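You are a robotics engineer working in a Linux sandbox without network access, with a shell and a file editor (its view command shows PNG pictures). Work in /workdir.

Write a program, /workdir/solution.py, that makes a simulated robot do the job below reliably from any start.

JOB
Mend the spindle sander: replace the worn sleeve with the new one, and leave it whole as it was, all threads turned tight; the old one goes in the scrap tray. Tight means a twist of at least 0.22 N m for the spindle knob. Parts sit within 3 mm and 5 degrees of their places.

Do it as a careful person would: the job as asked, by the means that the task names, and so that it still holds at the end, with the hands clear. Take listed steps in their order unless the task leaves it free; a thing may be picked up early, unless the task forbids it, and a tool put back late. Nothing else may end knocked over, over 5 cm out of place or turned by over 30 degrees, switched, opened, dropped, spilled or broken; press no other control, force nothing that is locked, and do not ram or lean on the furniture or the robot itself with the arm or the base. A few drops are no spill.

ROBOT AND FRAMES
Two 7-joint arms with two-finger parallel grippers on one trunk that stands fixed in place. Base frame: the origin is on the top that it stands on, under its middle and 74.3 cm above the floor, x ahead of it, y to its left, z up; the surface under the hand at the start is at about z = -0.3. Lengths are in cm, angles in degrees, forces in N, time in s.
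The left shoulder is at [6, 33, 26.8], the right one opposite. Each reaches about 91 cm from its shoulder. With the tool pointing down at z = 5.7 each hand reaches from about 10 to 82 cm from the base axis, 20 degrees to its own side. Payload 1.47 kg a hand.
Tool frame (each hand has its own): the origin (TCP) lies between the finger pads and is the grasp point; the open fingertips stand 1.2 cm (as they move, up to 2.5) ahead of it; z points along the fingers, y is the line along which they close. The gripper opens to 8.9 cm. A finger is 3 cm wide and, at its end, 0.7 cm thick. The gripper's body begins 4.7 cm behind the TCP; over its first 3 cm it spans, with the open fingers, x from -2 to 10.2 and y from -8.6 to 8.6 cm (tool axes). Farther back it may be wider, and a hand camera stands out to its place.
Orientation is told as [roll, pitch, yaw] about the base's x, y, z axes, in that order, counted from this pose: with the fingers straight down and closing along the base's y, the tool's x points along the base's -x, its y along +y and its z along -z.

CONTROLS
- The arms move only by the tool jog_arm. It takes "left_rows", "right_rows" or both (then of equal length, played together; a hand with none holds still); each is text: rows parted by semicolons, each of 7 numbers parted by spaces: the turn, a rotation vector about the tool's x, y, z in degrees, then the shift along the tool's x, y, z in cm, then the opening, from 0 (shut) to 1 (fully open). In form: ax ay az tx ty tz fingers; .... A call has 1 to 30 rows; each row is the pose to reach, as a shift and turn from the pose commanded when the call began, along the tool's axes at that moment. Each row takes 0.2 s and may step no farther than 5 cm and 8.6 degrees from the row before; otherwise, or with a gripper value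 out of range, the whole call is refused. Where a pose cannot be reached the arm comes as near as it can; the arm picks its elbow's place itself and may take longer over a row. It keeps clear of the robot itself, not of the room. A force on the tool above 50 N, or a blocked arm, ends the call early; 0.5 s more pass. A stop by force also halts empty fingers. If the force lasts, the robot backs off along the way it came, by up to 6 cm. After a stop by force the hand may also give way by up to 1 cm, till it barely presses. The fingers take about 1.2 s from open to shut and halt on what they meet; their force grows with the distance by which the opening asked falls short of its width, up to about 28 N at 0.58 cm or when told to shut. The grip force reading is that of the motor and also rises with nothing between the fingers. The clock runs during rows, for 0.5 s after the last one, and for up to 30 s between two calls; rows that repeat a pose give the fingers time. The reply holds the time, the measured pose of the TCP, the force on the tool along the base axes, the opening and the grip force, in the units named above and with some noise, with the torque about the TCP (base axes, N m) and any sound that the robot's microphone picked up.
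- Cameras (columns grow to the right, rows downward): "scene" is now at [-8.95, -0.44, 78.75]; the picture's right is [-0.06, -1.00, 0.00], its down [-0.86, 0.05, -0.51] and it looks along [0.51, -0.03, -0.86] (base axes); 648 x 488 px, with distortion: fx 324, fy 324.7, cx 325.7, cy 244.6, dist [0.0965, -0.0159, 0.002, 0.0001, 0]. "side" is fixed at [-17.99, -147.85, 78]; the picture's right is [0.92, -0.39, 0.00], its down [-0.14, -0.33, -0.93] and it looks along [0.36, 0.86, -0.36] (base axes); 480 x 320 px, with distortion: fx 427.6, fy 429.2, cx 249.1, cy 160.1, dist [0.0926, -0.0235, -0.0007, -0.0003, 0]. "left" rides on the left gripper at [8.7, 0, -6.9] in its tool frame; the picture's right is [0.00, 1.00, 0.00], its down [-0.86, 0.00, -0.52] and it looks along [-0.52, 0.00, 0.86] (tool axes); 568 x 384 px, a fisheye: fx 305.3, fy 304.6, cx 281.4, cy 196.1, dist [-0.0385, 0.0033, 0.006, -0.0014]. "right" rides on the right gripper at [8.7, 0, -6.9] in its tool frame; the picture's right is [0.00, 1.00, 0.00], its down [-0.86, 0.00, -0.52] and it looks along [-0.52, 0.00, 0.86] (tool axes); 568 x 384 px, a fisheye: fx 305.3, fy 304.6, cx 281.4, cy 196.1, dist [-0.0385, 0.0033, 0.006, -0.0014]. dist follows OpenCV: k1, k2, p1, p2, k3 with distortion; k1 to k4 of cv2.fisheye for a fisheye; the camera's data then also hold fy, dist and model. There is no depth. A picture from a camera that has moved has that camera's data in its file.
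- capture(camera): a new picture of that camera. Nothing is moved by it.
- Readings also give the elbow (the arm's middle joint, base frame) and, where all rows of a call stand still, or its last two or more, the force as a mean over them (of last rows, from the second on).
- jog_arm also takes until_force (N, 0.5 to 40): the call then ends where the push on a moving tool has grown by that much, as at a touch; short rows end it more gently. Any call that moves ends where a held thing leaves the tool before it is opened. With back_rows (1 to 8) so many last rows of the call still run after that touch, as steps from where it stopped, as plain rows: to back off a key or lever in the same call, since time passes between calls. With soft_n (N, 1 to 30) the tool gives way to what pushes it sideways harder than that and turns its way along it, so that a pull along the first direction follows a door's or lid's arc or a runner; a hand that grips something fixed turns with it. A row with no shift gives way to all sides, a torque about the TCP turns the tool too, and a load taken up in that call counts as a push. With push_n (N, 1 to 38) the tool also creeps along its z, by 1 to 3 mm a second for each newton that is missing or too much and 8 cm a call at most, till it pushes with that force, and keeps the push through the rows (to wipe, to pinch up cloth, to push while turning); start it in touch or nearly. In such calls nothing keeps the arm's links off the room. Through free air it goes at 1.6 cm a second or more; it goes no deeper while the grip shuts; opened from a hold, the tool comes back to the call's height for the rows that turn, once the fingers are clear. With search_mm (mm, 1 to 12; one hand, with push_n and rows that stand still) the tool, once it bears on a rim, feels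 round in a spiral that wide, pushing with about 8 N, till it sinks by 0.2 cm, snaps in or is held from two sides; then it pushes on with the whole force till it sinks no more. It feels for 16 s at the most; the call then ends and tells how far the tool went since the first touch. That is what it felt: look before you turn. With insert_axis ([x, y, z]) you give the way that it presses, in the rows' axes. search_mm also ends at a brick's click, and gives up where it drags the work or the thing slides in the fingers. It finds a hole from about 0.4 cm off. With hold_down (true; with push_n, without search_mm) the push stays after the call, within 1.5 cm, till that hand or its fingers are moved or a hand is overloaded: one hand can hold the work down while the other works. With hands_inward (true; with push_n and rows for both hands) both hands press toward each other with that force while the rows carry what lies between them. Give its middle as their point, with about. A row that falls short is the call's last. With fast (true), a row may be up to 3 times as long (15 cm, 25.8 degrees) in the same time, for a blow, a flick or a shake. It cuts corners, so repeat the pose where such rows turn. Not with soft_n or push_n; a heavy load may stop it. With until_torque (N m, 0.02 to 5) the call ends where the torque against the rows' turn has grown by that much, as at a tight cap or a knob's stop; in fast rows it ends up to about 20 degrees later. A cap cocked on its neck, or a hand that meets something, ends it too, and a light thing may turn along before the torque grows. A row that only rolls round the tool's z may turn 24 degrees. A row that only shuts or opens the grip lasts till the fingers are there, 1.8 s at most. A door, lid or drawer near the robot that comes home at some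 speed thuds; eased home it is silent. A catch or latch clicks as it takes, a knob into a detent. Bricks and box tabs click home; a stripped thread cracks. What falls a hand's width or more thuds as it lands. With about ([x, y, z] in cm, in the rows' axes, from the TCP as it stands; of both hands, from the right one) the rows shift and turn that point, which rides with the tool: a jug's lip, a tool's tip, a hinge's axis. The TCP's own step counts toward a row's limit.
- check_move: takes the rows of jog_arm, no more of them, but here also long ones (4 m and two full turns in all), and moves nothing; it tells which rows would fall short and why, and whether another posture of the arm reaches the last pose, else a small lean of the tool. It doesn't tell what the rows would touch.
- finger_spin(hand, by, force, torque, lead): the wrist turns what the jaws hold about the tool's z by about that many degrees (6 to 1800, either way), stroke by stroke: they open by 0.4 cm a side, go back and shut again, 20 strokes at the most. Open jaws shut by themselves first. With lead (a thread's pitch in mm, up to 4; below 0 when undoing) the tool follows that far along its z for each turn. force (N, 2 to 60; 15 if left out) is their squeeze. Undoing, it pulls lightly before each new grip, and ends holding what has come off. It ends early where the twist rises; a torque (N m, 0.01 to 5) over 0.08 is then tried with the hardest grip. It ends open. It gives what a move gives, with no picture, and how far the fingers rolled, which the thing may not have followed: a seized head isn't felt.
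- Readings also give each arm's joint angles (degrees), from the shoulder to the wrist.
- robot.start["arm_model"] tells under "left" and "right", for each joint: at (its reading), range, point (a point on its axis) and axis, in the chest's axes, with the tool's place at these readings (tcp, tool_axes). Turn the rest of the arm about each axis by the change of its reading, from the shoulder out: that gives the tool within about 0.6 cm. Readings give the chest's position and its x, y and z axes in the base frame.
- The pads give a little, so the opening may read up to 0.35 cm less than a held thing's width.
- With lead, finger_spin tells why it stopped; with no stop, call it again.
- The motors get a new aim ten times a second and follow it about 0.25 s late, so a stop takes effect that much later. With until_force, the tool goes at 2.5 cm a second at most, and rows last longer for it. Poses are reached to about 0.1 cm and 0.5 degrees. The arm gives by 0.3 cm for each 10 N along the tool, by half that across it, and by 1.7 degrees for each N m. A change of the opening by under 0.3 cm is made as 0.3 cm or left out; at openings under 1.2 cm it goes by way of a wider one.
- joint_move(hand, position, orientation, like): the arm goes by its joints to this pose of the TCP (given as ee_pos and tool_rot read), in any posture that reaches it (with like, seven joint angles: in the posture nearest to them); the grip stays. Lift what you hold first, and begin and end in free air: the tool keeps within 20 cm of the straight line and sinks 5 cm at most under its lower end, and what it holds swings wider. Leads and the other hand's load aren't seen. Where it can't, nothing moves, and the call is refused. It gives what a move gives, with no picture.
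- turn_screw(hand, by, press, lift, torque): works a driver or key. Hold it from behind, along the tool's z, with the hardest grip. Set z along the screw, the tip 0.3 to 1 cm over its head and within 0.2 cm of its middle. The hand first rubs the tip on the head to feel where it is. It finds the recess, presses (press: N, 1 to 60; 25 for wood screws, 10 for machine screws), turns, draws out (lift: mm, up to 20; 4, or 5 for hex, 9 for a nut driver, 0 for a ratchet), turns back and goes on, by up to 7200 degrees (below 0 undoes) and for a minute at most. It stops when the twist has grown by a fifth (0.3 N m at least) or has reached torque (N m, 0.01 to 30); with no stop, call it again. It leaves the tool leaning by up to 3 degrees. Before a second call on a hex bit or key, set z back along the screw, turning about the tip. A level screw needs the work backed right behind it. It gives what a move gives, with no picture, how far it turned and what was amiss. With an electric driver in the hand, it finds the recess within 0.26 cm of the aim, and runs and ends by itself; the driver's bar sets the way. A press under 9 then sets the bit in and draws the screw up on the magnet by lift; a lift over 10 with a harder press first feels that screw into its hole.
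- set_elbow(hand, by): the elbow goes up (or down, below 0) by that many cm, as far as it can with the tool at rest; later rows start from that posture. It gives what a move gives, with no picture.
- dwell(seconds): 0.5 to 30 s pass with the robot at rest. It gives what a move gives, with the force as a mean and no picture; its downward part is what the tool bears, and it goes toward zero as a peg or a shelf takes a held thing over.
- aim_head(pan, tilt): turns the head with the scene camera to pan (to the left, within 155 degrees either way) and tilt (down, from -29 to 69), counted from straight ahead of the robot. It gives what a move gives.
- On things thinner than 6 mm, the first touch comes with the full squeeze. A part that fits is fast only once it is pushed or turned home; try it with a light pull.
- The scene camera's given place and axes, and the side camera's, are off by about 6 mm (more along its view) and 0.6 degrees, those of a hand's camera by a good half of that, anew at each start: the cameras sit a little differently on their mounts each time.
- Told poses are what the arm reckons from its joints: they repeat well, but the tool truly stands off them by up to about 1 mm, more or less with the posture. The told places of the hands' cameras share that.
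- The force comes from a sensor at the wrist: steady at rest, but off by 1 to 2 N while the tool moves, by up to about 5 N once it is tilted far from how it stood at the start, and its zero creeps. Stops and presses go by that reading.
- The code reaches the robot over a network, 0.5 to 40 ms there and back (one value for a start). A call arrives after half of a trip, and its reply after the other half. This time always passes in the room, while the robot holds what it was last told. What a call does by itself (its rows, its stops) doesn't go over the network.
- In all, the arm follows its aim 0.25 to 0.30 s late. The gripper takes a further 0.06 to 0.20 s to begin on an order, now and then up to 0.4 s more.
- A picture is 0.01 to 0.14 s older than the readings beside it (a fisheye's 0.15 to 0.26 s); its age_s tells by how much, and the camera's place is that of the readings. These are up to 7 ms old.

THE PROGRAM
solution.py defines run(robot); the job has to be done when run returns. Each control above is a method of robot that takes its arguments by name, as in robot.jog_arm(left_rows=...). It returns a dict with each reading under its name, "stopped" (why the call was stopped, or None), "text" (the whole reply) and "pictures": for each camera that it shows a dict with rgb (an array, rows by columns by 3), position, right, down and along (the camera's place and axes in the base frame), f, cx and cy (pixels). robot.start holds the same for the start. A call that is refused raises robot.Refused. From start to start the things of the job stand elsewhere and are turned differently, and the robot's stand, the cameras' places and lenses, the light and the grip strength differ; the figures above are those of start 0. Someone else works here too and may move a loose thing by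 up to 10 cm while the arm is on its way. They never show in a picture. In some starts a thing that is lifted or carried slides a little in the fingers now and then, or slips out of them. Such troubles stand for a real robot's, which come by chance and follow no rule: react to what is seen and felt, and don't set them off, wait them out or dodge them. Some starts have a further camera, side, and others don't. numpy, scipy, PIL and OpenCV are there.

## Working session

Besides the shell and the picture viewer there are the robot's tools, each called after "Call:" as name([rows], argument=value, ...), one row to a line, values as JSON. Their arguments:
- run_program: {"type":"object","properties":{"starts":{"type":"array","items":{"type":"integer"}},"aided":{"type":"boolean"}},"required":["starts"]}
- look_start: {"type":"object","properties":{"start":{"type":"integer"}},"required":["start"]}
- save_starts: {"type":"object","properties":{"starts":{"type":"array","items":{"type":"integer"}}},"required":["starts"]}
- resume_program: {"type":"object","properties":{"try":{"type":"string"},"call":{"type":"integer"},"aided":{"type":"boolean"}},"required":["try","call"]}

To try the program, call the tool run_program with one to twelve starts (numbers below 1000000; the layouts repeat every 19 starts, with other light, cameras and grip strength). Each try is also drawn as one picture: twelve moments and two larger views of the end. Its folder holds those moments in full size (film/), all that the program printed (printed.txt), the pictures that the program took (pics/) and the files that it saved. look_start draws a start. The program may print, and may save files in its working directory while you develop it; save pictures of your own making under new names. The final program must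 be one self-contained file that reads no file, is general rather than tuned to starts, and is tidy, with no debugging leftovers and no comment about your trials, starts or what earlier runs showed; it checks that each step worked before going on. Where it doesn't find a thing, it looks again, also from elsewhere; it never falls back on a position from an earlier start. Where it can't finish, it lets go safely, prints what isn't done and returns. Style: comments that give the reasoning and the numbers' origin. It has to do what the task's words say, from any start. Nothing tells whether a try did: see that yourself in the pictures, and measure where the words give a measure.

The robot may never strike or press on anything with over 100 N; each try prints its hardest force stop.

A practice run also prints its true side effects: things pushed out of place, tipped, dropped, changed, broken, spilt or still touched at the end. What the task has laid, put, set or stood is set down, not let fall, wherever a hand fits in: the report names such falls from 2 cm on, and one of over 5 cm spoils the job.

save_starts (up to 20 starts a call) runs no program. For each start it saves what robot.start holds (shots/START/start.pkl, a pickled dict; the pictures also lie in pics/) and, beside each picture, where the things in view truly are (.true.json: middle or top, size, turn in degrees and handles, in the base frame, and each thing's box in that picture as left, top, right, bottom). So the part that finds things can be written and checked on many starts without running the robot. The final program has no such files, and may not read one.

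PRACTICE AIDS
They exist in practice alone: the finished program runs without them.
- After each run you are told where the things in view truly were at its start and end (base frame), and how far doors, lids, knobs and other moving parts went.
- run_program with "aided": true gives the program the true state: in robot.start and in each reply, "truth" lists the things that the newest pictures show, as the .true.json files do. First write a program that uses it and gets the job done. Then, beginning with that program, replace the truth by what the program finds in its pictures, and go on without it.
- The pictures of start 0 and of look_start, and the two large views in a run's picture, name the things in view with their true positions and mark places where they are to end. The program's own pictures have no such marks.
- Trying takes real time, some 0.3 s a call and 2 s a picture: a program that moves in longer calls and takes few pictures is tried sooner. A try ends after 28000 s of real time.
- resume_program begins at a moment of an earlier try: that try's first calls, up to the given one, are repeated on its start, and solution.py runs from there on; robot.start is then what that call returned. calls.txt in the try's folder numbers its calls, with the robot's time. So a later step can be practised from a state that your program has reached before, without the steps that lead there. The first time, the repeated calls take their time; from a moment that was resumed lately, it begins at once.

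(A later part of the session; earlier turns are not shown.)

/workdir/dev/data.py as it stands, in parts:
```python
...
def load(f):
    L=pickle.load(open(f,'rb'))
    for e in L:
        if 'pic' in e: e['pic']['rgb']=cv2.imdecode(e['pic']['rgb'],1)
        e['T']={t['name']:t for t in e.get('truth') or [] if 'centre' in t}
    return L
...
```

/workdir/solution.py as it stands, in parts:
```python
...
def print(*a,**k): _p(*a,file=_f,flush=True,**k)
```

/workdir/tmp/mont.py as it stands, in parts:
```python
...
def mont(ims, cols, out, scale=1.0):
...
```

```bash
cd /workdir && ls dev tmp runs && cat dev/p1_vision.py
```

```text
dev:
base.py
collect.py
data.py
e1.py
e2.py
e3.py
e4.py
e5.py
e6.py
e7.py
e8.py
e9.py
p1_vision.py

runs:
002_start0
003_start0
004_start0
005_start0
006_start0
007_start0
008_start0
009_start0
010_start0
011_start1
011_start2
011_start3
012_start1
013_start1
014_start10
014_start11
014_start13
014_start14
014_start15
014_start16
014_start4
014_start5
014_start6
014_start7
014_start8
014_start9

tmp:
a.png
cal.pkl
m.png
mont.py
t1.py
t2.py
t3.py
"""Change the sleeve of a spindle sander.

The stack on the spindle is, from below: rubber drum with the sleeve round it, washer, star knob.
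One hand unscrews the knob, lays knob and washer aside, stands the worn sleeve in the scrap tray,
slides the new one over the drum, puts washer and knob back and tightens the knob.

Every part is found by fitting its outline to pictures of the hand's camera: before it is gripped,
again in the fingers, and once more after it is let go. Lengths are in cm, angles in degrees.
"""
import cv2
import numpy as np
from scipy import ndimage
from scipy.optimize import least_squares
from scipy.spatial.transform import Rotation

# Sizes of the things, measured in pictures rectified to their planes. Heights are over the bench.
PLATE_HALF = np.array([8.7, 9.7])   # the sander's steel table, front to back and side to side
PLATE_TOP = 4.6
RING_R = 3.5                        # the red throat ring round the spindle
DRUM_TOP = 12.2
STUD_TOP = 13.8
KNOB_TOP = 15.6
PITCH = 0.125                       # an M8 right-hand thread
TRAY_HALF = np.array([7.0, 6.5])
TRAY_FLOOR, TRAY_RIM = 0.4, 4.0

UP = np.array([0.0, 0.0, 1.0])


def turn(axis, degrees):
    return Rotation.from_euler(axis, degrees, degrees=True).as_matrix()


def unit(v):
    return v / (np.linalg.norm(v, axis=-1, keepdims=True) + 1e-12)


def bearing(v):
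    return np.degrees(np.arctan2(v[1], v[0]))


def heading(degrees):
    return np.array([np.cos(np.radians(degrees)), np.sin(np.radians(degrees)), 0.0])


def wrap(degrees, period=360.0):
    return (degrees + period / 2) % period - period / 2


def apart(a, b):
    """Level distance between two points."""
    return np.hypot(a[0] - b[0], a[1] - b[1])


def ramp(x, zero, one):
    return np.clip((x - zero) / (one - zero), 0.0, 1.0)


# ------------------------------------------------------------------------------------ pictures

class View:
    """A picture with its camera. Colours are taken relative to the wood of the bench, which fills
    much of every picture and so cancels the camera's exposure and colour cast."""

    def __init__(self, picture, mount=np.zeros(6)):
        self.picture = picture
        self.set_mount(mount)
        rgb = picture["rgb"].astype(np.float32)
        log = np.log(cv2.GaussianBlur(rgb, (0, 0), 1.0) + 10)   # the 10 calms the grain in the dark
        tone = np.dstack([log[..., 0] - log[..., 1], log[..., 1] - log[..., 2], log.mean(axis=2)])
        woody = (np.abs(tone[..., 0] - 0.15) < 0.25) & (np.abs(tone[..., 1] - 0.38) < 0.24)
        woody &= tone[..., 2] > np.percentile(tone[..., 2], 45)
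        wood = np.median(tone[woody], axis=0) if woody.sum() > 500 else np.array([0.1, 0.25, 4.9])
        self.red, self.yellow, self.light = np.moveaxis(tone - wood, 2, 0).astype(np.float32)
        self.colour = cv2.GaussianBlur(rgb, (0, 0), 0.6) / np.exp(wood[2], dtype=np.float32)
        self.hidden = np.zeros(rgb.shape[:2], np.float32)       # 1 where the hand's own fingers are
        self.masks = {}

    def set_mount(self, mount):
        """Correct the told camera pose by a shift and a rotation vector in the camera's axes."""
        told = np.column_stack([self.picture[k] for k in ("right", "down", "along")])
        self.eye = self.picture["position"] + told @ mount[:3]
        self.axes = told @ Rotation.from_rotvec(mount[3:], degrees=True).as_matrix()

    def project(self, points):
        pic, k = self.picture, self.picture["dist"]
        q = (points - self.eye) @ self.axes
        depth = np.maximum(q[..., 2], 1e-3)
        x, y = q[..., 0] / depth, q[..., 1] / depth
        r = np.hypot(x, y) + 1e-9
        if pic["model"] == "fisheye":
            t = np.arctan(r)
            scale = t * (1 + t * t * np.polyval(k[3::-1], t * t)) / r
            u, v = x * scale, y * scale
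        else:
            r2 = np.minimum(r * r, 4.0)     # beyond the picture's corners the polynomial folds back
            scale = 1 + r2 * (k[0] + r2 * (k[1] + r2 * k[4]))
            u = x * scale + 2 * k[2] * x * y + k[3] * (r2 + 2 * x * x)
            v = y * scale + k[2] * (r2 + 2 * y * y) + 2 * k[3] * x * y
        return np.stack([pic["f"] * u + pic["cx"], pic["fy"] * v + pic["cy"]], axis=-1)

    def sample(self, image, points, outside=0.0):
        """The image's values where the points appear."""
        pixels = np.moveaxis(self.project(points), -1, 0)[::-1]
        if image.ndim == 2:
            return ndimage.map_coordinates(image, pixels, order=1, cval=outside)
        return np.stack([ndimage.map_coordinates(image[..., c], pixels, order=1, mode="nearest")
                         for c in range(3)], axis=-1)

    def shows(self, points):
        return self.sample(self.hidden, points, outside=1.0) < 0.5

    def hide(self, corners):
        cv2.fillConvexPoly(self.hidden, cv2.convexHull(self.project(corners).astype(np.int32)), 1.0)

    def mask(self, name):
        """How well each pixel has a material's colour, from 0 to 1. The ramps lie between these
        (red, yellow, light) tones: wood (0, 0, 0), steel (-0.11, -0.24, 0.2), ring (0.6, -0.2,
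        -0.7), new sleeve (0.75, 0.15, -1.2), worn sleeve (0.15, -0.12, -1.2), knob (-0.12, -0.24,
        -0.5 to -1.7), brass (0.1, 0.7, any), tray (-0.55, -0.7, -0.3)."""
        if name not in self.masks:
            red, yellow, light = self.red, self.yellow, self.light
            self.masks[name] = {
                "wood": lambda: (ramp(abs(red), 0.22, 0.14) * ramp(abs(yellow - 0.03), 0.17, 0.12)
                                 * ramp(light, -1.0, -0.8)),
                "steel": lambda: (ramp(yellow, -0.06, -0.17) * ramp(abs(red + 0.1), 0.25, 0.12)
                                  * ramp(light, -1.2, -0.8)),
                "ring": lambda: ramp(red, 0.2, 0.45) * ramp(yellow, 0.02, -0.08),
                "new": lambda: ramp(red, 0.3, 0.55) * ramp(yellow, -0.14, -0.04),
                "worn": lambda: ramp(light, -0.45, -0.85) * ramp(red, -0.1, 0.0) * ramp(red, 0.7, 0.55),
                "knob": lambda: (ramp(light + 2 * yellow, -0.5, -0.85) * ramp(light, -0.1, -0.35)
                                 * ramp(abs(red + 0.1), 0.25, 0.12)),
                "brass": lambda: ramp(yellow, 0.05, 0.3) * ramp(red, 0.45, 0.3),
                "hollow": lambda: ramp(light, -0.3, -1.5),
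                "tray": lambda: ramp(red + yellow, -0.55, -0.9),
            }[name]() * (1 - self.hidden)
        return self.masks[name]


# -------------------------------------------------------------------------------------- shapes

# The mix of R, G and B that falls most surely from a material to what lies round it. The steel
# washer mirrors its surroundings and has no such mix: any change of colour counts as its edge.
EDGE_MIX = {"ring": (1, -1, 0), "new": (1, -1, 0), "brass": (0.5, 0.5, -1), "tray": (-1, 0, 1),
            "worn": (-0.3, -0.4, -0.3), "knob": (-0.6, -0.4, 0), "hollow": (-0.4, -0.4, -0.2),
            "steel": (0, 0, 0)}


def circle(radius, count=48):
    angle = (np.arange(count) + 0.5) * 2 * np.pi / count
    radius = radius(angle) if callable(radius) else radius
    return np.column_stack([radius * np.cos(angle), radius * np.sin(angle), np.zeros(count)])


def rectangle(half, per_side=14):
    corners = np.array([[1, 1, 0], [-1, 1, 0], [-1, -1, 0], [1, -1, 0], [1, 1, 0]]) * [*half, 0]
    part = np.linspace(0.08, 0.92, per_side)[:, None]
    return np.vstack([a + part * (b - a) for a, b in zip(corners, corners[1:])])


def edge(points, along, outward, eye, material):
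    """Edge points, each with the direction in which the eye sees across the edge, outward."""
    across = unit(np.cross(along, points - eye))
    across *= np.where(np.sum(across * outward, axis=1) < 0, -1, 1)[:, None]
    return points, across, np.full(len(points), material, dtype=object)


def tangents(loop):
    return unit(np.roll(loop, -1, axis=0) - np.roll(loop, 1, axis=0))


def face(loop, z, eye, material):
    along = tangents(loop)
    return edge(loop + z * UP, along, np.cross(along, UP), eye, material)


def prism(loop, low, high, eye, material, rims):
    """The edges of an upright prism. rims(end seen, wall seen) picks the stretches of its rims."""
    along = tangents(loop)
    outward = np.cross(along, UP)
    facing = np.sum(outward * (eye - loop), axis=1)
    edges = []
    for z, normal in ((low, -UP), (high, UP)):
        keep = rims((eye - z * UP) @ normal > 0, facing > 0)
        away = np.where(facing[:, None] > 0, normal, outward)
        edges.append(edge(loop[keep] + z * UP, along[keep], away[keep], eye, material))
    count = max(1, int((high - low) / 0.45))
    levels = (low + (np.arange(count) + 0.5) * (high - low) / count)[:, None] * UP
    for i in np.flatnonzero(facing * np.roll(facing, 1) < 0):
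        share = facing[i] / (facing[i] - facing[i - 1])
        edges.append(edge(loop[i] + share * (loop[i - 1] - loop[i]) + levels, UP, outward[i], eye, material))
    return edges


def sleeve_shape(material):
    """The outer wall as far as it is seen, and the dark bore inside the pale rim."""
    def shape(eye):
        edges = prism(circle(2.1), -3.8, 3.8, eye, material, lambda end, wall: wall)
        if abs(eye[2]) - 3.8 > 0.25 * np.linalg.norm(eye):
            edges.append(face(circle(BORE, 32), np.copysign(3.8, eye[2]), eye, "hollow"))
        return edges
    return shape


def washer_shape(eye):
    return prism(circle(WR, 64), -WH, WH, eye, "steel", lambda end, wall: end | wall)


def washer_top(eye):
    return [face(circle(WR), WH, eye, "steel")]


def lobes(angle):
    return K[0] + K[1] * np.cos(5 * angle)


def knob_shape(eye):
    """Outline of the five-lobed head on its hub (a lobe points along x), and the brass insert."""
    edges = (prism(circle(lobes, 60), K[2], K[3], eye, "knob", np.logical_xor)
             + prism(circle(K[4], 24), K[5], K[2], eye, "knob", np.logical_xor))
    points, across, material = (np.concatenate(e) for e in zip(*edges))
    # Black on black shows nothing: keep an edge only if the ray just outside it misses the knob.
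    ray = (points + 0.1 * across)[:, None] + np.linspace(-3, 3, 25)[:, None] * unit(points - eye)[:, None]
    x, y, z = np.moveaxis(ray, 2, 0)
    free = ~((abs(z) < 1.25) & (np.hypot(x, y) < np.where(z > K[2], lobes(np.arctan2(y, x)), K[4]))).any(axis=1)
    edges = [(points[free], across[free], material[free])]
    if unit(eye)[2] > 0.35:
        edges.append(face(circle(K[6], 24), K[7], eye, "brass"))
    return edges


def spindle_marks(eye):
    """The ring, where the stack doesn't cover it, and the brass insert; origin on the bench."""
    points, across, material = face(circle(RING_R, 72), PLATE_TOP, eye, "ring")
    washer_level = points + (eye - points) * (DRUM_TOP - PLATE_TOP) / (eye[2] - PLATE_TOP)
    free = (np.hypot(*washer_level[:, :2].T) > 2.8) & (points[:, :2] @ unit(eye[:2]) > -1.5)
    return [(points[free], across[free], material[free]), face(circle(K[6], 36), KNOB_TOP, eye, "brass")]


K = [1.72, 0.28, 0.0, 1.2, 0.9, -1.25, 0.55, 1.25]
BORE, WR, WH = 1.93, 2.4, 0.45

# ------------------------------------------------------------------------------------- fitting

def outline(view, shape, rot, pos):
    """A shape's edges in its own axes, as this view would see them."""
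    return (np.concatenate(e) for e in zip(*shape((view.eye - pos) @ rot)))


def best_pose(views, shape, poses, shifts, band):
    """Of all poses, each with all shifts, the one that best has the shape's colour just inside
    its outline (by band) and not just outside. Returns the score, from 0 to 1, and the pose."""
    best = (-np.inf, None, None)
    for rot, pos in poses:
        total, seen, count = np.zeros(len(shifts)), np.zeros(len(shifts)), 0
        for view in views:
            points, across, material = outline(view, shape, rot, pos)
            points, across = points @ rot.T + pos + shifts[:, None], across @ rot.T
            count += len(material)
            for name in set(material):
                at, step = points[:, material == name], band * across[material == name]
                shown = view.shows(at + step) & view.shows(at - step)
                fall = view.sample(view.mask(name), at - step) - view.sample(view.mask(name), at + step)
                total += (fall * shown).sum(axis=1)
                seen += shown.sum(axis=1)
        score = total / np.maximum(seen, 0.6 * count)
        if score.max() > best[0]:
            best = (score.max(), rot, pos + shifts[score.argmax()])
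    return best


def grid(reach, step, first=(1, 0, 0), second=(0, 1, 0)):
    steps = np.arange(-round(reach / step), round(reach / step) + 1) * step
    return (steps[:, None, None] * np.array(first) + steps[:, None] * np.array(second)).reshape(-1, 3)


def trace(view, shape, rot, pos, reach):
    """Seek the picture's edge across each edge point. Gives the points that have one, the planes
    through the camera in which they lie (in its axes), and how many points were in sight."""
    points, across, material = outline(view, shape, rot, pos)
    at, across = points @ rot.T + pos, across @ rot.T
    pixel = np.linalg.norm(at - view.eye, axis=1, keepdims=True) / view.picture["f"]
    half = int(max(2 * reach / pixel.mean(), 4)) + 2
    offsets = np.arange(-half, half + 1) * 0.5                  # in pixels
    along = unit(np.cross(across, at - view.eye)) * pixel
    lines = at[:, None] + offsets[:, None] * (across * pixel)[:, None]
    profile = np.mean([view.sample(view.colour, lines + s * along[:, None]) for s in (-1.2, 0, 1.2)], axis=0)
    fall = profile[:, :-4] - profile[:, 4:]
    mix = np.array([EDGE_MIX[name] for name in material], float)[:, None]
    change = np.hypot(fall.mean(axis=2), 1.5 * (fall[..., 0] - fall[..., 2]))
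    strength = np.where(mix.any(axis=2), np.sum(fall * mix, axis=2), change)
    peak = strength[:, 1:-1].argmax(axis=1) + 1
    before, top, after = (strength[np.arange(len(peak)), peak + s] for s in (-1, 0, 1))
    offset = offsets[peak + 2] + 0.25 * (before - after) / np.minimum(before - 2 * top + after, -1e-9)
    shown = view.shows(at + 2 * pixel * across) & view.shows(at - 2 * pixel * across)
    # Grain makes steps of about 1 % of the wood's brightness; an edge has to stand out from that.
    good = shown & (top > 0.025) & (top >= before) & (top >= after)
    planes = unit(np.cross(along, at + offset[:, None] * pixel * across - view.eye)) @ view.axes
    return points[good], planes[good], max(shown.sum(), 0.5 * len(shown))


def fit(views, shape, pose_of, spread, reaches=(0.3, 0.15, 0.08)):
    """Refine pose_of(x) from x = 0 until the outline lies on the pictures' edges; spread says how
    far each unknown is expected from 0. Returns x and the share of the outline that is confirmed."""
    def misses(x):
        rot, pos = pose_of(x)
        return np.concatenate([
            np.sum(unit(points @ rot.T + pos - view.eye) @ view.axes * planes, axis=1) * view.picture["f"]
            for view, (points, planes, _) in zip(views, traces)])

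    def cost(x):
        miss = misses(x)    # in pixels; Cauchy's loss lets stray edges count for little
        return np.concatenate([np.sign(miss) * np.sqrt(np.log1p((miss / 0.7) ** 2)), x / spread])

    x = np.zeros(len(spread))
    for reach in reaches:
        traces = [trace(view, shape, *pose_of(x), reach) for view in views]
        x = least_squares(cost, x, x_scale=spread, xtol=1e-4, ftol=1e-5).x
    return x, np.sum(abs(misses(x)) < 1.2) / sum(count for _, _, count in traces)


def spots(view, material, z, size, middle, reach, count):
    """Places on the level z, within reach of middle, that have a patch of the material about
    size across with little of it round about; the likeliest first."""
    step = 0.5
    places = grid(reach + size, step) + [middle[0], middle[1], z]
    side = int(np.sqrt(len(places)))
    plan = view.sample(view.mask(material), places).reshape(side, side)
    width = size / step
    score = cv2.GaussianBlur(plan, (0, 0), 0.25 * width) - cv2.GaussianBlur(plan, (0, 0), 0.6 * width)
    peaks = np.flatnonzero((score == ndimage.maximum_filter(score, int(width))) & (score > 0.1))
    peaks = [i for i in peaks[np.argsort(-score.ravel()[peaks])] if apart(places[i], middle) <= reach]
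    return [places[i] for i in peaks[:count]]


def fingertip(opening):
    """How far the fingertips stand ahead of the TCP: they swing out on an arc as they shut."""
    return np.interp(opening, [0, 3, 4.7, 6, 7.2, 8.9], [2.43, 2.38, 2.2, 2.0, 1.72, 1.2])


def hide_fingers(view, pos, rot, opening):
    for side in (-1, 1):
        corners = [(x, side * (opening / 2 + y), z) for x in (-1.6, 1.6)
                   for y, z in ((-0.1, fingertip(opening) + 0.1), (0.9, fingertip(opening) + 0.1), (-0.1, -2), (1.6, -2))]
        view.hide(pos + np.array(corners) @ rot.T)
        corners = [(x, side * (opening / 2 + y), z) for x in (-1.8, 1.8)
                   for y, z in ((0.3, -0.8), (1.8, -0.8), (0.3, -5), (5, -5))]
        view.hide(pos + np.array(corners) @ rot.T)
```

```bash
cd /workdir && cat dev/base.py dev/collect.py dev/data.py tmp/t3.py tmp/mont.py
```

```text
import numpy as np, cv2, pickle
from scipy.spatial.transform import Rotation as Rot
R0 = np.diag([-1.0, 1.0, -1.0])
def rot_of(rpy): return Rot.from_euler('xyz', rpy, degrees=True).as_matrix() @ R0
class Arm:
    def __init__(s, robot, side):
        s.robot, s.side = robot, side
        s.take(robot.start); s.grip = min(1, s.opening/8.88)
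    def take(s, r):
        s.r = r; k = s.side
        s.p = np.array(r[k+'_ee_pos']); s.rpy = np.array(r[k+'_tool_rot']); s.R = rot_of(s.rpy)
        s.f = np.array(r[k+'_contact_force']); s.m = np.array(r[k+'_moment']); s.opening = r[k+'_opening']; s.gf = r[k+'_grip_force']
        s.q = r[k+'_joint angles']
        return r
    def show(s, tag=''):
        extra=[l for l in s.r['text'].split('\n') if not l.startswith(('left_','right_','chest','head','time_s','left joints','right joints','stopped'))]
        print(f"{tag:14s} t={s.r['time_s']} p={s.p} rpy={s.rpy} f={s.f} m={s.m} o={s.opening} gf={s.gf} q7={s.q[6]} stop={(s.r['stopped'] or '')[:90]} {extra}")
    def rows(s, poses):
        out=[]
        for p,R,g in poses:
            rv=Rot.from_matrix(s.R.T@R).as_rotvec(degrees=True); t=s.R.T@(np.array(p)-s.p)
            out.append(' '.join(f'{v:.4f}' for v in [*rv,*t,g]))
        return ';'.join(out)
    def raw(s, rows, **kw):
        return s.take(s.robot.jog_arm(**{s.side+'_rows': ';'.join(' '.join(f'{v:.4f}' for v in r) for r in rows)}, **kw))
    def go(s, p, rpy=None, g=None, step=3.0, hold=1, **kw):
        if g is not None: s.grip=g
        R = s.R if rpy is None else rot_of(rpy)
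        p=np.array(p,float)
        rv=Rot.from_matrix(s.R.T@R).as_rotvec(degrees=True); t=s.R.T@(p-s.p)
        n=int(max(1,min(29,np.ceil(np.linalg.norm(t)/step)),np.ceil(np.linalg.norm(rv)/8)))
        rows=[[*(rv*min(1,(i+1)/n)),*(t*min(1,(i+1)/n)),s.grip] for i in range(n+hold)]
        return s.raw(rows, **kw)
    def fingers(s, g, n=2, **kw):
        s.grip=g
        return s.raw([[0,0,0,0,0,0,g]]*n, **kw)
    def look(s):
        r=s.robot.capture(camera=s.side); return r
def truth(r, name):
    T=r['truth']
    if isinstance(T,dict): T=T.get('things',T)
    for t in T:
        if t['name']==name and 'centre' in t: return t
def run(robot):
    LOG=[]
    try: job(robot,LOG)
    finally: pickle.dump(LOG,open('log.pkl','wb'))
class Lost(Exception): pass
def job(robot,LOG):
    L,R=Arm(robot,'left'),Arm(robot,'right')
    TR={}
    def upd(r):
        for t in r['truth']:
            if 'centre' in t: TR[t['name']]=t
    upd(robot.start)
    def pic(tag,cam='left'):
        r=robot.capture(camera=cam); upd(r); p=dict(r['pictures'][cam]); p['rgb']=cv2.imencode('.png',p['rgb'])[1]
        LOG.append(dict(tag=tag,cam=cam,pic=p,p=L.p.copy(),R=L.R.copy(),o=L.opening,truth=r['truth']))
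    def brief(n): t=TR[n]; return (t['centre'],t['yaw'],t['tilt'])
    w=TR['drum washer']; c=np.array(w['centre'][:2]); z0=w['foot_top_z'][0]-12.2
    R.go([20,-58,36],[0,0,-45]); L.take(R.r)
    L.go([*c,z0+34],[0,0,45]); pic('cal')
    for yaw,h in ((0,25),(90,20),(180,25),(270,20)):
        L.go([*c,z0+h],[0,0,yaw]); pic('cal')
    L.go([*c,z0+25],[0,0,135]); pic('cal'); L.go([*c,z0+19],[0,0,45]); pic('cal')
    L.fingers(0,1); L.go([*c,z0+17],[0,0,45],step=0.1,until_force=2.5); print('touch',round(L.p[2]-z0,2)); L.go([*c,z0+19.5],[0,0,45]); L.fingers(0.6,1)
    yaw=(TR['spindle knob']['yaw']+90+20)%72-20
    L.go([*c,z0+16.3],[0,0,yaw]); pic('knob open')
    tl=TR['spindle knob']; side=np.sign(np.dot(L.R[:2,1],[np.cos(np.radians(tl['yaw'])),np.sin(np.radians(tl['yaw']))]))
    def tcp(yaw,z): return np.array([*c,z])+rot_of([0,0,yaw])[:,1]*0.14*side
    z=z0+16.3
    for s in range(10):
        L.go(tcp(yaw,z),[0,0,yaw],hold=0); L.fingers(0,1)
        if s==0: pic('knob grip'); L.show('grip')
        L.raw([[0,0,-18*(i+1),0,0,-0.125*18*(i+1)/360,0] for i in range(16)],about=[0,-0.14*side,0]); z+=0.1; f=L.f.copy(); zz=L.p[2]
        if s>=4:
            L.raw([[0,0,0,0,0,-0.1*(i+1),0] for i in range(6)],until_force=5)
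            if not L.r['stopped']: print('free after',s+1,f); break
        L.fingers(0.58,1); L.raw([[0,0,24*(i+1),0,0,0,0.58] for i in range(12)])
    def mv(p,yaw=45,**k):
        o=L.opening; L.go(p,[0,0,yaw],**k)
        if L.opening<o-0.25 or L.gf<1.5 or (L.r['stopped'] and 'changed by as much' not in L.r['stopped']): L.show('LOST'); raise Lost()
    def inhand(n):
        pic('held '+n); t=TR[n]; d=L.R.T@(np.array(t['centre'])-L.p); print('  held',n,d.round(2),t['tilt'],L.opening,L.gf); return np.array(t['centre'])-L.p
    H={'spindle knob':1.95,'drum washer':1.9,'worn sleeve':3.3,'new sleeve':3.3}
    def grab(n):
        L.fingers(0.8,1); L.go([*L.p[:2],max(L.p[2],z0+20)]); pic('scene','scene'); p=np.array(TR[n]['centre'])
        L.go([*p[:2],z0+22],[0,0,45]); pic('far '+n); 
        for k in range(3):
            p=np.array(TR[n]['centre']); L.go(p+[0,0,H[n]+7],[0,0,45]); pic('near '+n)
            if np.linalg.norm(p-TR[n]['centre'])<0.3: break
            print('MOVED',n,p,brief(n))
        if 10<TR[n]['tilt']<170 or (n=='spindle knob' and TR[n]['tilt']>10):
            L.go(p+[0,0,H[n]+10],[0,0,135]); pic('near '+n); raise RuntimeError('tipped '+n)
        p=np.array(TR[n]['centre']); yaw=45 if n!='spindle knob' else (TR[n]['yaw']+90-10)%72+10
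        L.go(p+[0,0,H[n]+3],[0,0,yaw],g=0.68); L.go(p+[0,0,H[n]],[0,0,yaw],step=0.5,until_force=6); L.fingers(3.88/8.88 if 'sleeve' in n else 0,1); inhand(n); return yaw
    ns=np.array(TR['new sleeve']['centre'][:2])
    cand=[c+[dx,dy] for dy in (16,22) for dx in (0,8,-8,14)]
    cand=[q for q in cand if np.linalg.norm(q-ns)>11 and np.linalg.norm(q-[6,33])>17]+[c+[-15,4],c+[-15,-5]]
    def task(n,dest,zs,first=False):
        for k in range(4):
            try:
                y=L.rpy[2] if first and k==0 else grab(n)
                hi=z0+(23 if 'sleeve' in n else 19.5)
                mv([*L.p[:2],hi],y,step=1.2); inhand(n)
                if first and k==0: mv(L.p,165)
                D=dest() ; mv([*D,hi]); d=inhand(n); D=dest()
                if n=='spindle knob': a=np.radians(TR[n]['yaw']); d[:2]-=0.14*np.array([np.cos(a),np.sin(a)])
                D=D-d[:2]; hh={'spindle knob':1.25,'drum washer':.45}.get(n,3.8)-d[2]
                mv([*D,z0+zs[0]+hh+0.6],step=2); inhand(n); mv([*D,z0+zs[1]+hh-0.4],step=0.15,until_force=2.5)
                if L.p[2]-z0-hh>zs[1]+0.4: print('  search',round(L.p[2]-z0-hh,2)); L.raw([[0,0,0,0,0,0,L.grip]]*3,push_n=4,search_mm=5); mv([*L.p[:2],z0+zs[1]+hh-0.4],step=0.15,until_force=2.5)
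                L.fingers(0.7,1); L.go(L.p+[0,0,8]); pic('put '+n); print('put',n,brief(n)); return
            except Lost:
                L.take(robot.dwell(seconds=2)); pic('lost '+n); pic('scene','scene'); print('   now',brief(n))
    try:
        task('spindle knob',lambda:cand[0],(0,0),True)
        task('drum washer',lambda:cand[1],(0,0))
        task('worn sleeve',lambda:np.array(TR['scrap tray']['centre'][:2]),(0.4,0.4))
        task('new sleeve',lambda:c,(12.2,4.6))
        task('drum washer',lambda:c,(13.8,12.2))
        task('spindle knob',lambda:c,(13.8,13.6))
    except RuntimeError as e: print(e)
import pickle,glob,cv2,numpy as np,sys
sys.path.insert(0,'/workdir/tmp')
from mont import mont
def runs(pat='01[14]'): return sorted(glob.glob(f'/workdir/runs/{pat}_start*/log.pkl'))
def load(f):
    L=pickle.load(open(f,'rb'))
    for e in L:
        if 'pic' in e: e['pic']['rgb']=cv2.imdecode(e['pic']['rgb'],1)
        e['T']={t['name']:t for t in e.get('truth') or [] if 'centre' in t}
    return L
def proj(pic,P):
    A=np.array([pic['right'],pic['down'],pic['along']]); q=(np.asarray(P,float)-pic['position'])@A.T
    x,y=q[...,0]/q[...,2],q[...,1]/q[...,2]; k=pic['dist']; r=np.hypot(x,y)+1e-9
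    if pic['model']=='fisheye':
        t=np.arctan(r); s=t*(1+k[0]*t**2+k[1]*t**4+k[2]*t**6+k[3]*t**8)/r; x,y=x*s,y*s
    else:
        s=1+k[0]*r**2+k[1]*r**4; x,y=x*s+2*k[2]*x*y+k[3]*(r*r+2*x*x),y*s+k[2]*(r*r+2*y*y)+2*k[3]*x*y
    return np.stack([pic['f']*x+pic['cx'],pic['fy']*y+pic['cy']],-1)
def rect(pic,c,z,half,n):
    g=np.linspace(-half,half,n); X,Y=np.meshgrid(c[0]-g,c[1]-g,indexing='ij')
    uv=proj(pic,np.stack([X,Y,X*0+z],-1)).astype(np.float32)
    return cv2.remap(pic['rgb'],uv[...,0],uv[...,1],cv2.INTER_CUBIC)
import sys; sys.path.insert(0,'dev')
from data import *
from p1_vision import *
import time
out={}
for f in runs():
    L=load(f); w=L[0]['T']['drum washer']; c=np.array([*w['centre'][:2],w['foot_top_z'][0]-12.2])
    touch=float(open(f.replace('log.pkl','log.txt' if '014' in f else 'printed.txt')).readline().split()[1])
    c[2]+=touch-18.04
    t=time.time()
    V=[View(e['pic']) for e in L if e['tag']=='cal']
    def cal(V):
        def pose_of(x):
            for v in V: v.set_mount(x[2:])
            return np.eye(3),c+[x[0],x[1],0]
        return fit(V,spindle_marks,pose_of,np.array([1,1,.3,.3,.3,.35,.35,.35]),(0.7,0.4,0.2,0.08))
    x2,_=cal([V[i] for i in (0,1,2,3,4)])
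    x,s=cal(V); dt=time.time()-t
    for v in V: v.set_mount(x[2:])
    p=c+[x[0],x[1],0]
    per=[fit([v],lambda e:spindle_marks(e)[1:],lambda y:(np.eye(3),p+[y[0],y[1],0]),np.array([1,1.]))[0] for v in V]
    per2=[fit([v],lambda e:spindle_marks(e)[:1],lambda y:(np.eye(3),p+[y[0],y[1],0]),np.array([1,1.]))[0] for v in V]
    print(f[18:25],x.round(2),round(s,2),(x2-x).round(2)[:5],np.abs(per).max().round(3),np.abs(per2).max().round(3),round(dt,1))
    out[f]=(x[2:],p,c)
pickle.dump(out,open('tmp/cal.pkl','wb'))
for i in range(19):
    s=pickle.load(open(f'shots/{i}/start.pkl','rb')); print(i,[int(s[k+'_joint angles'][j]) for k in('left','right') for j in (1,2)],end='')
import sys, cv2, numpy as np
def mont(ims, cols, out, scale=1.0):
    ims=[cv2.resize(i,None,fx=scale,fy=scale,interpolation=cv2.INTER_CUBIC if scale>1 else cv2.INTER_AREA) if scale!=1 else i for i in ims]
    h=max(i.shape[0] for i in ims); w=max(i.shape[1] for i in ims)
    rows=(len(ims)+cols-1)//cols
    M=np.zeros((rows*h,cols*w,3),np.uint8)
    for k,i in enumerate(ims):
        if i.ndim==2: i=np.dstack([i]*3)
        M[k//cols*h:k//cols*h+i.shape[0],k%cols*w:k%cols*w+i.shape[1]]=i
    cv2.imwrite(out,M)
if __name__=='__main__':
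    out,cols,scale=sys.argv[1],int(sys.argv[2]),float(sys.argv[3])
    mont([cv2.imread(f) for f in sys.argv[4:]],cols,out,scale)
```

View /workdir/start0/pics/000_scene.png

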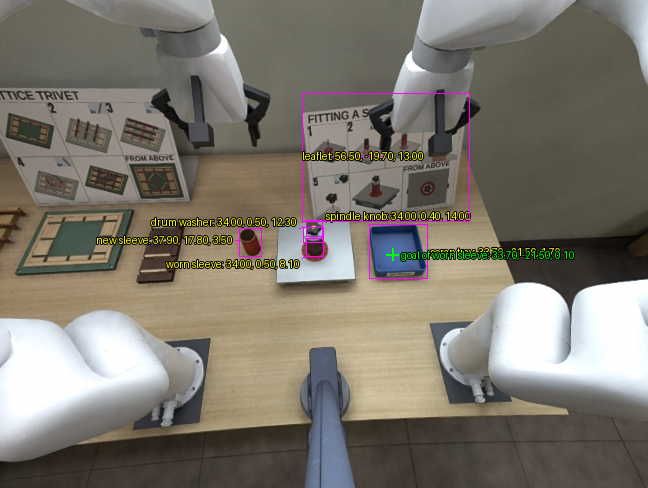

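```bash
cd /workdir && cat > tmp/t4.py <<'E'
import sys; sys.path.insert(0,'dev')
from data import *
L=load('runs/014_start5/log.pkl')
print([ (i,e['tag']) for i,e in enumerate(L)])
sel=[0,1,2,8,10,15,16,17,23,24,25,31]
mont([cv2.cvtColor(L[i]['pic']['rgb'],cv2.COLOR_RGB2BGR) for i in sel],3,'tmp/m.png',0.9)
E
python3 tmp/t4.py; nproc; free -g
```

```text
[(0, 'cal'), (1, 'cal'), (2, 'cal'), (3, 'cal'), (4, 'cal'), (5, 'cal'), (6, 'cal'), (7, 'knob open'), (8, 'knob grip'), (9, 'held spindle knob'), (10, 'held spindle knob'), (11, 'held spindle knob'), (12, 'put spindle knob'), (13, 'scene'), (14, 'far drum washer'), (15, 'near drum washer'), (16, 'held drum washer'), (17, 'held drum washer'), (18, 'held drum washer'), (19, 'held drum washer'), (20, 'put drum washer'), (21, 'scene'), (22, 'far worn sleeve'), (23, 'near worn sleeve'), (24, 'held worn sleeve'), (25, 'held worn sleeve'), (26, 'held worn sleeve'), (27, 'held worn sleeve'), (28, 'put worn sleeve'), (29, 'scene'), (30, 'far new sleeve'), (31, 'near new sleeve'), (32, 'held new sleeve'), (33, 'held new sleeve'), (34, 'held new sleeve'), (35, 'held new sleeve'), (36, 'put new sleeve'), (37, 'scene'), (38, 'far drum washer'), (39, 'near drum washer'), (40, 'held drum washer'), (41, 'held drum washer'), (42, 'held drum washer'), (43, 'held drum washer'), (44, 'put drum washer'), (45, 'scene'), (46, 'far spindle knob'), (47, 'near spindle knob'), (48, 'held spindle knob'), (49, 'held spindle knob'), (50, 'held spindle knob'), (51, 'held spindle knob'), (52, 'put spindle knob')]
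2
               total        used        free      shared  buff/cache   available
Mem:               3           0           3           0           0           3
Swap:              0           0           0
```

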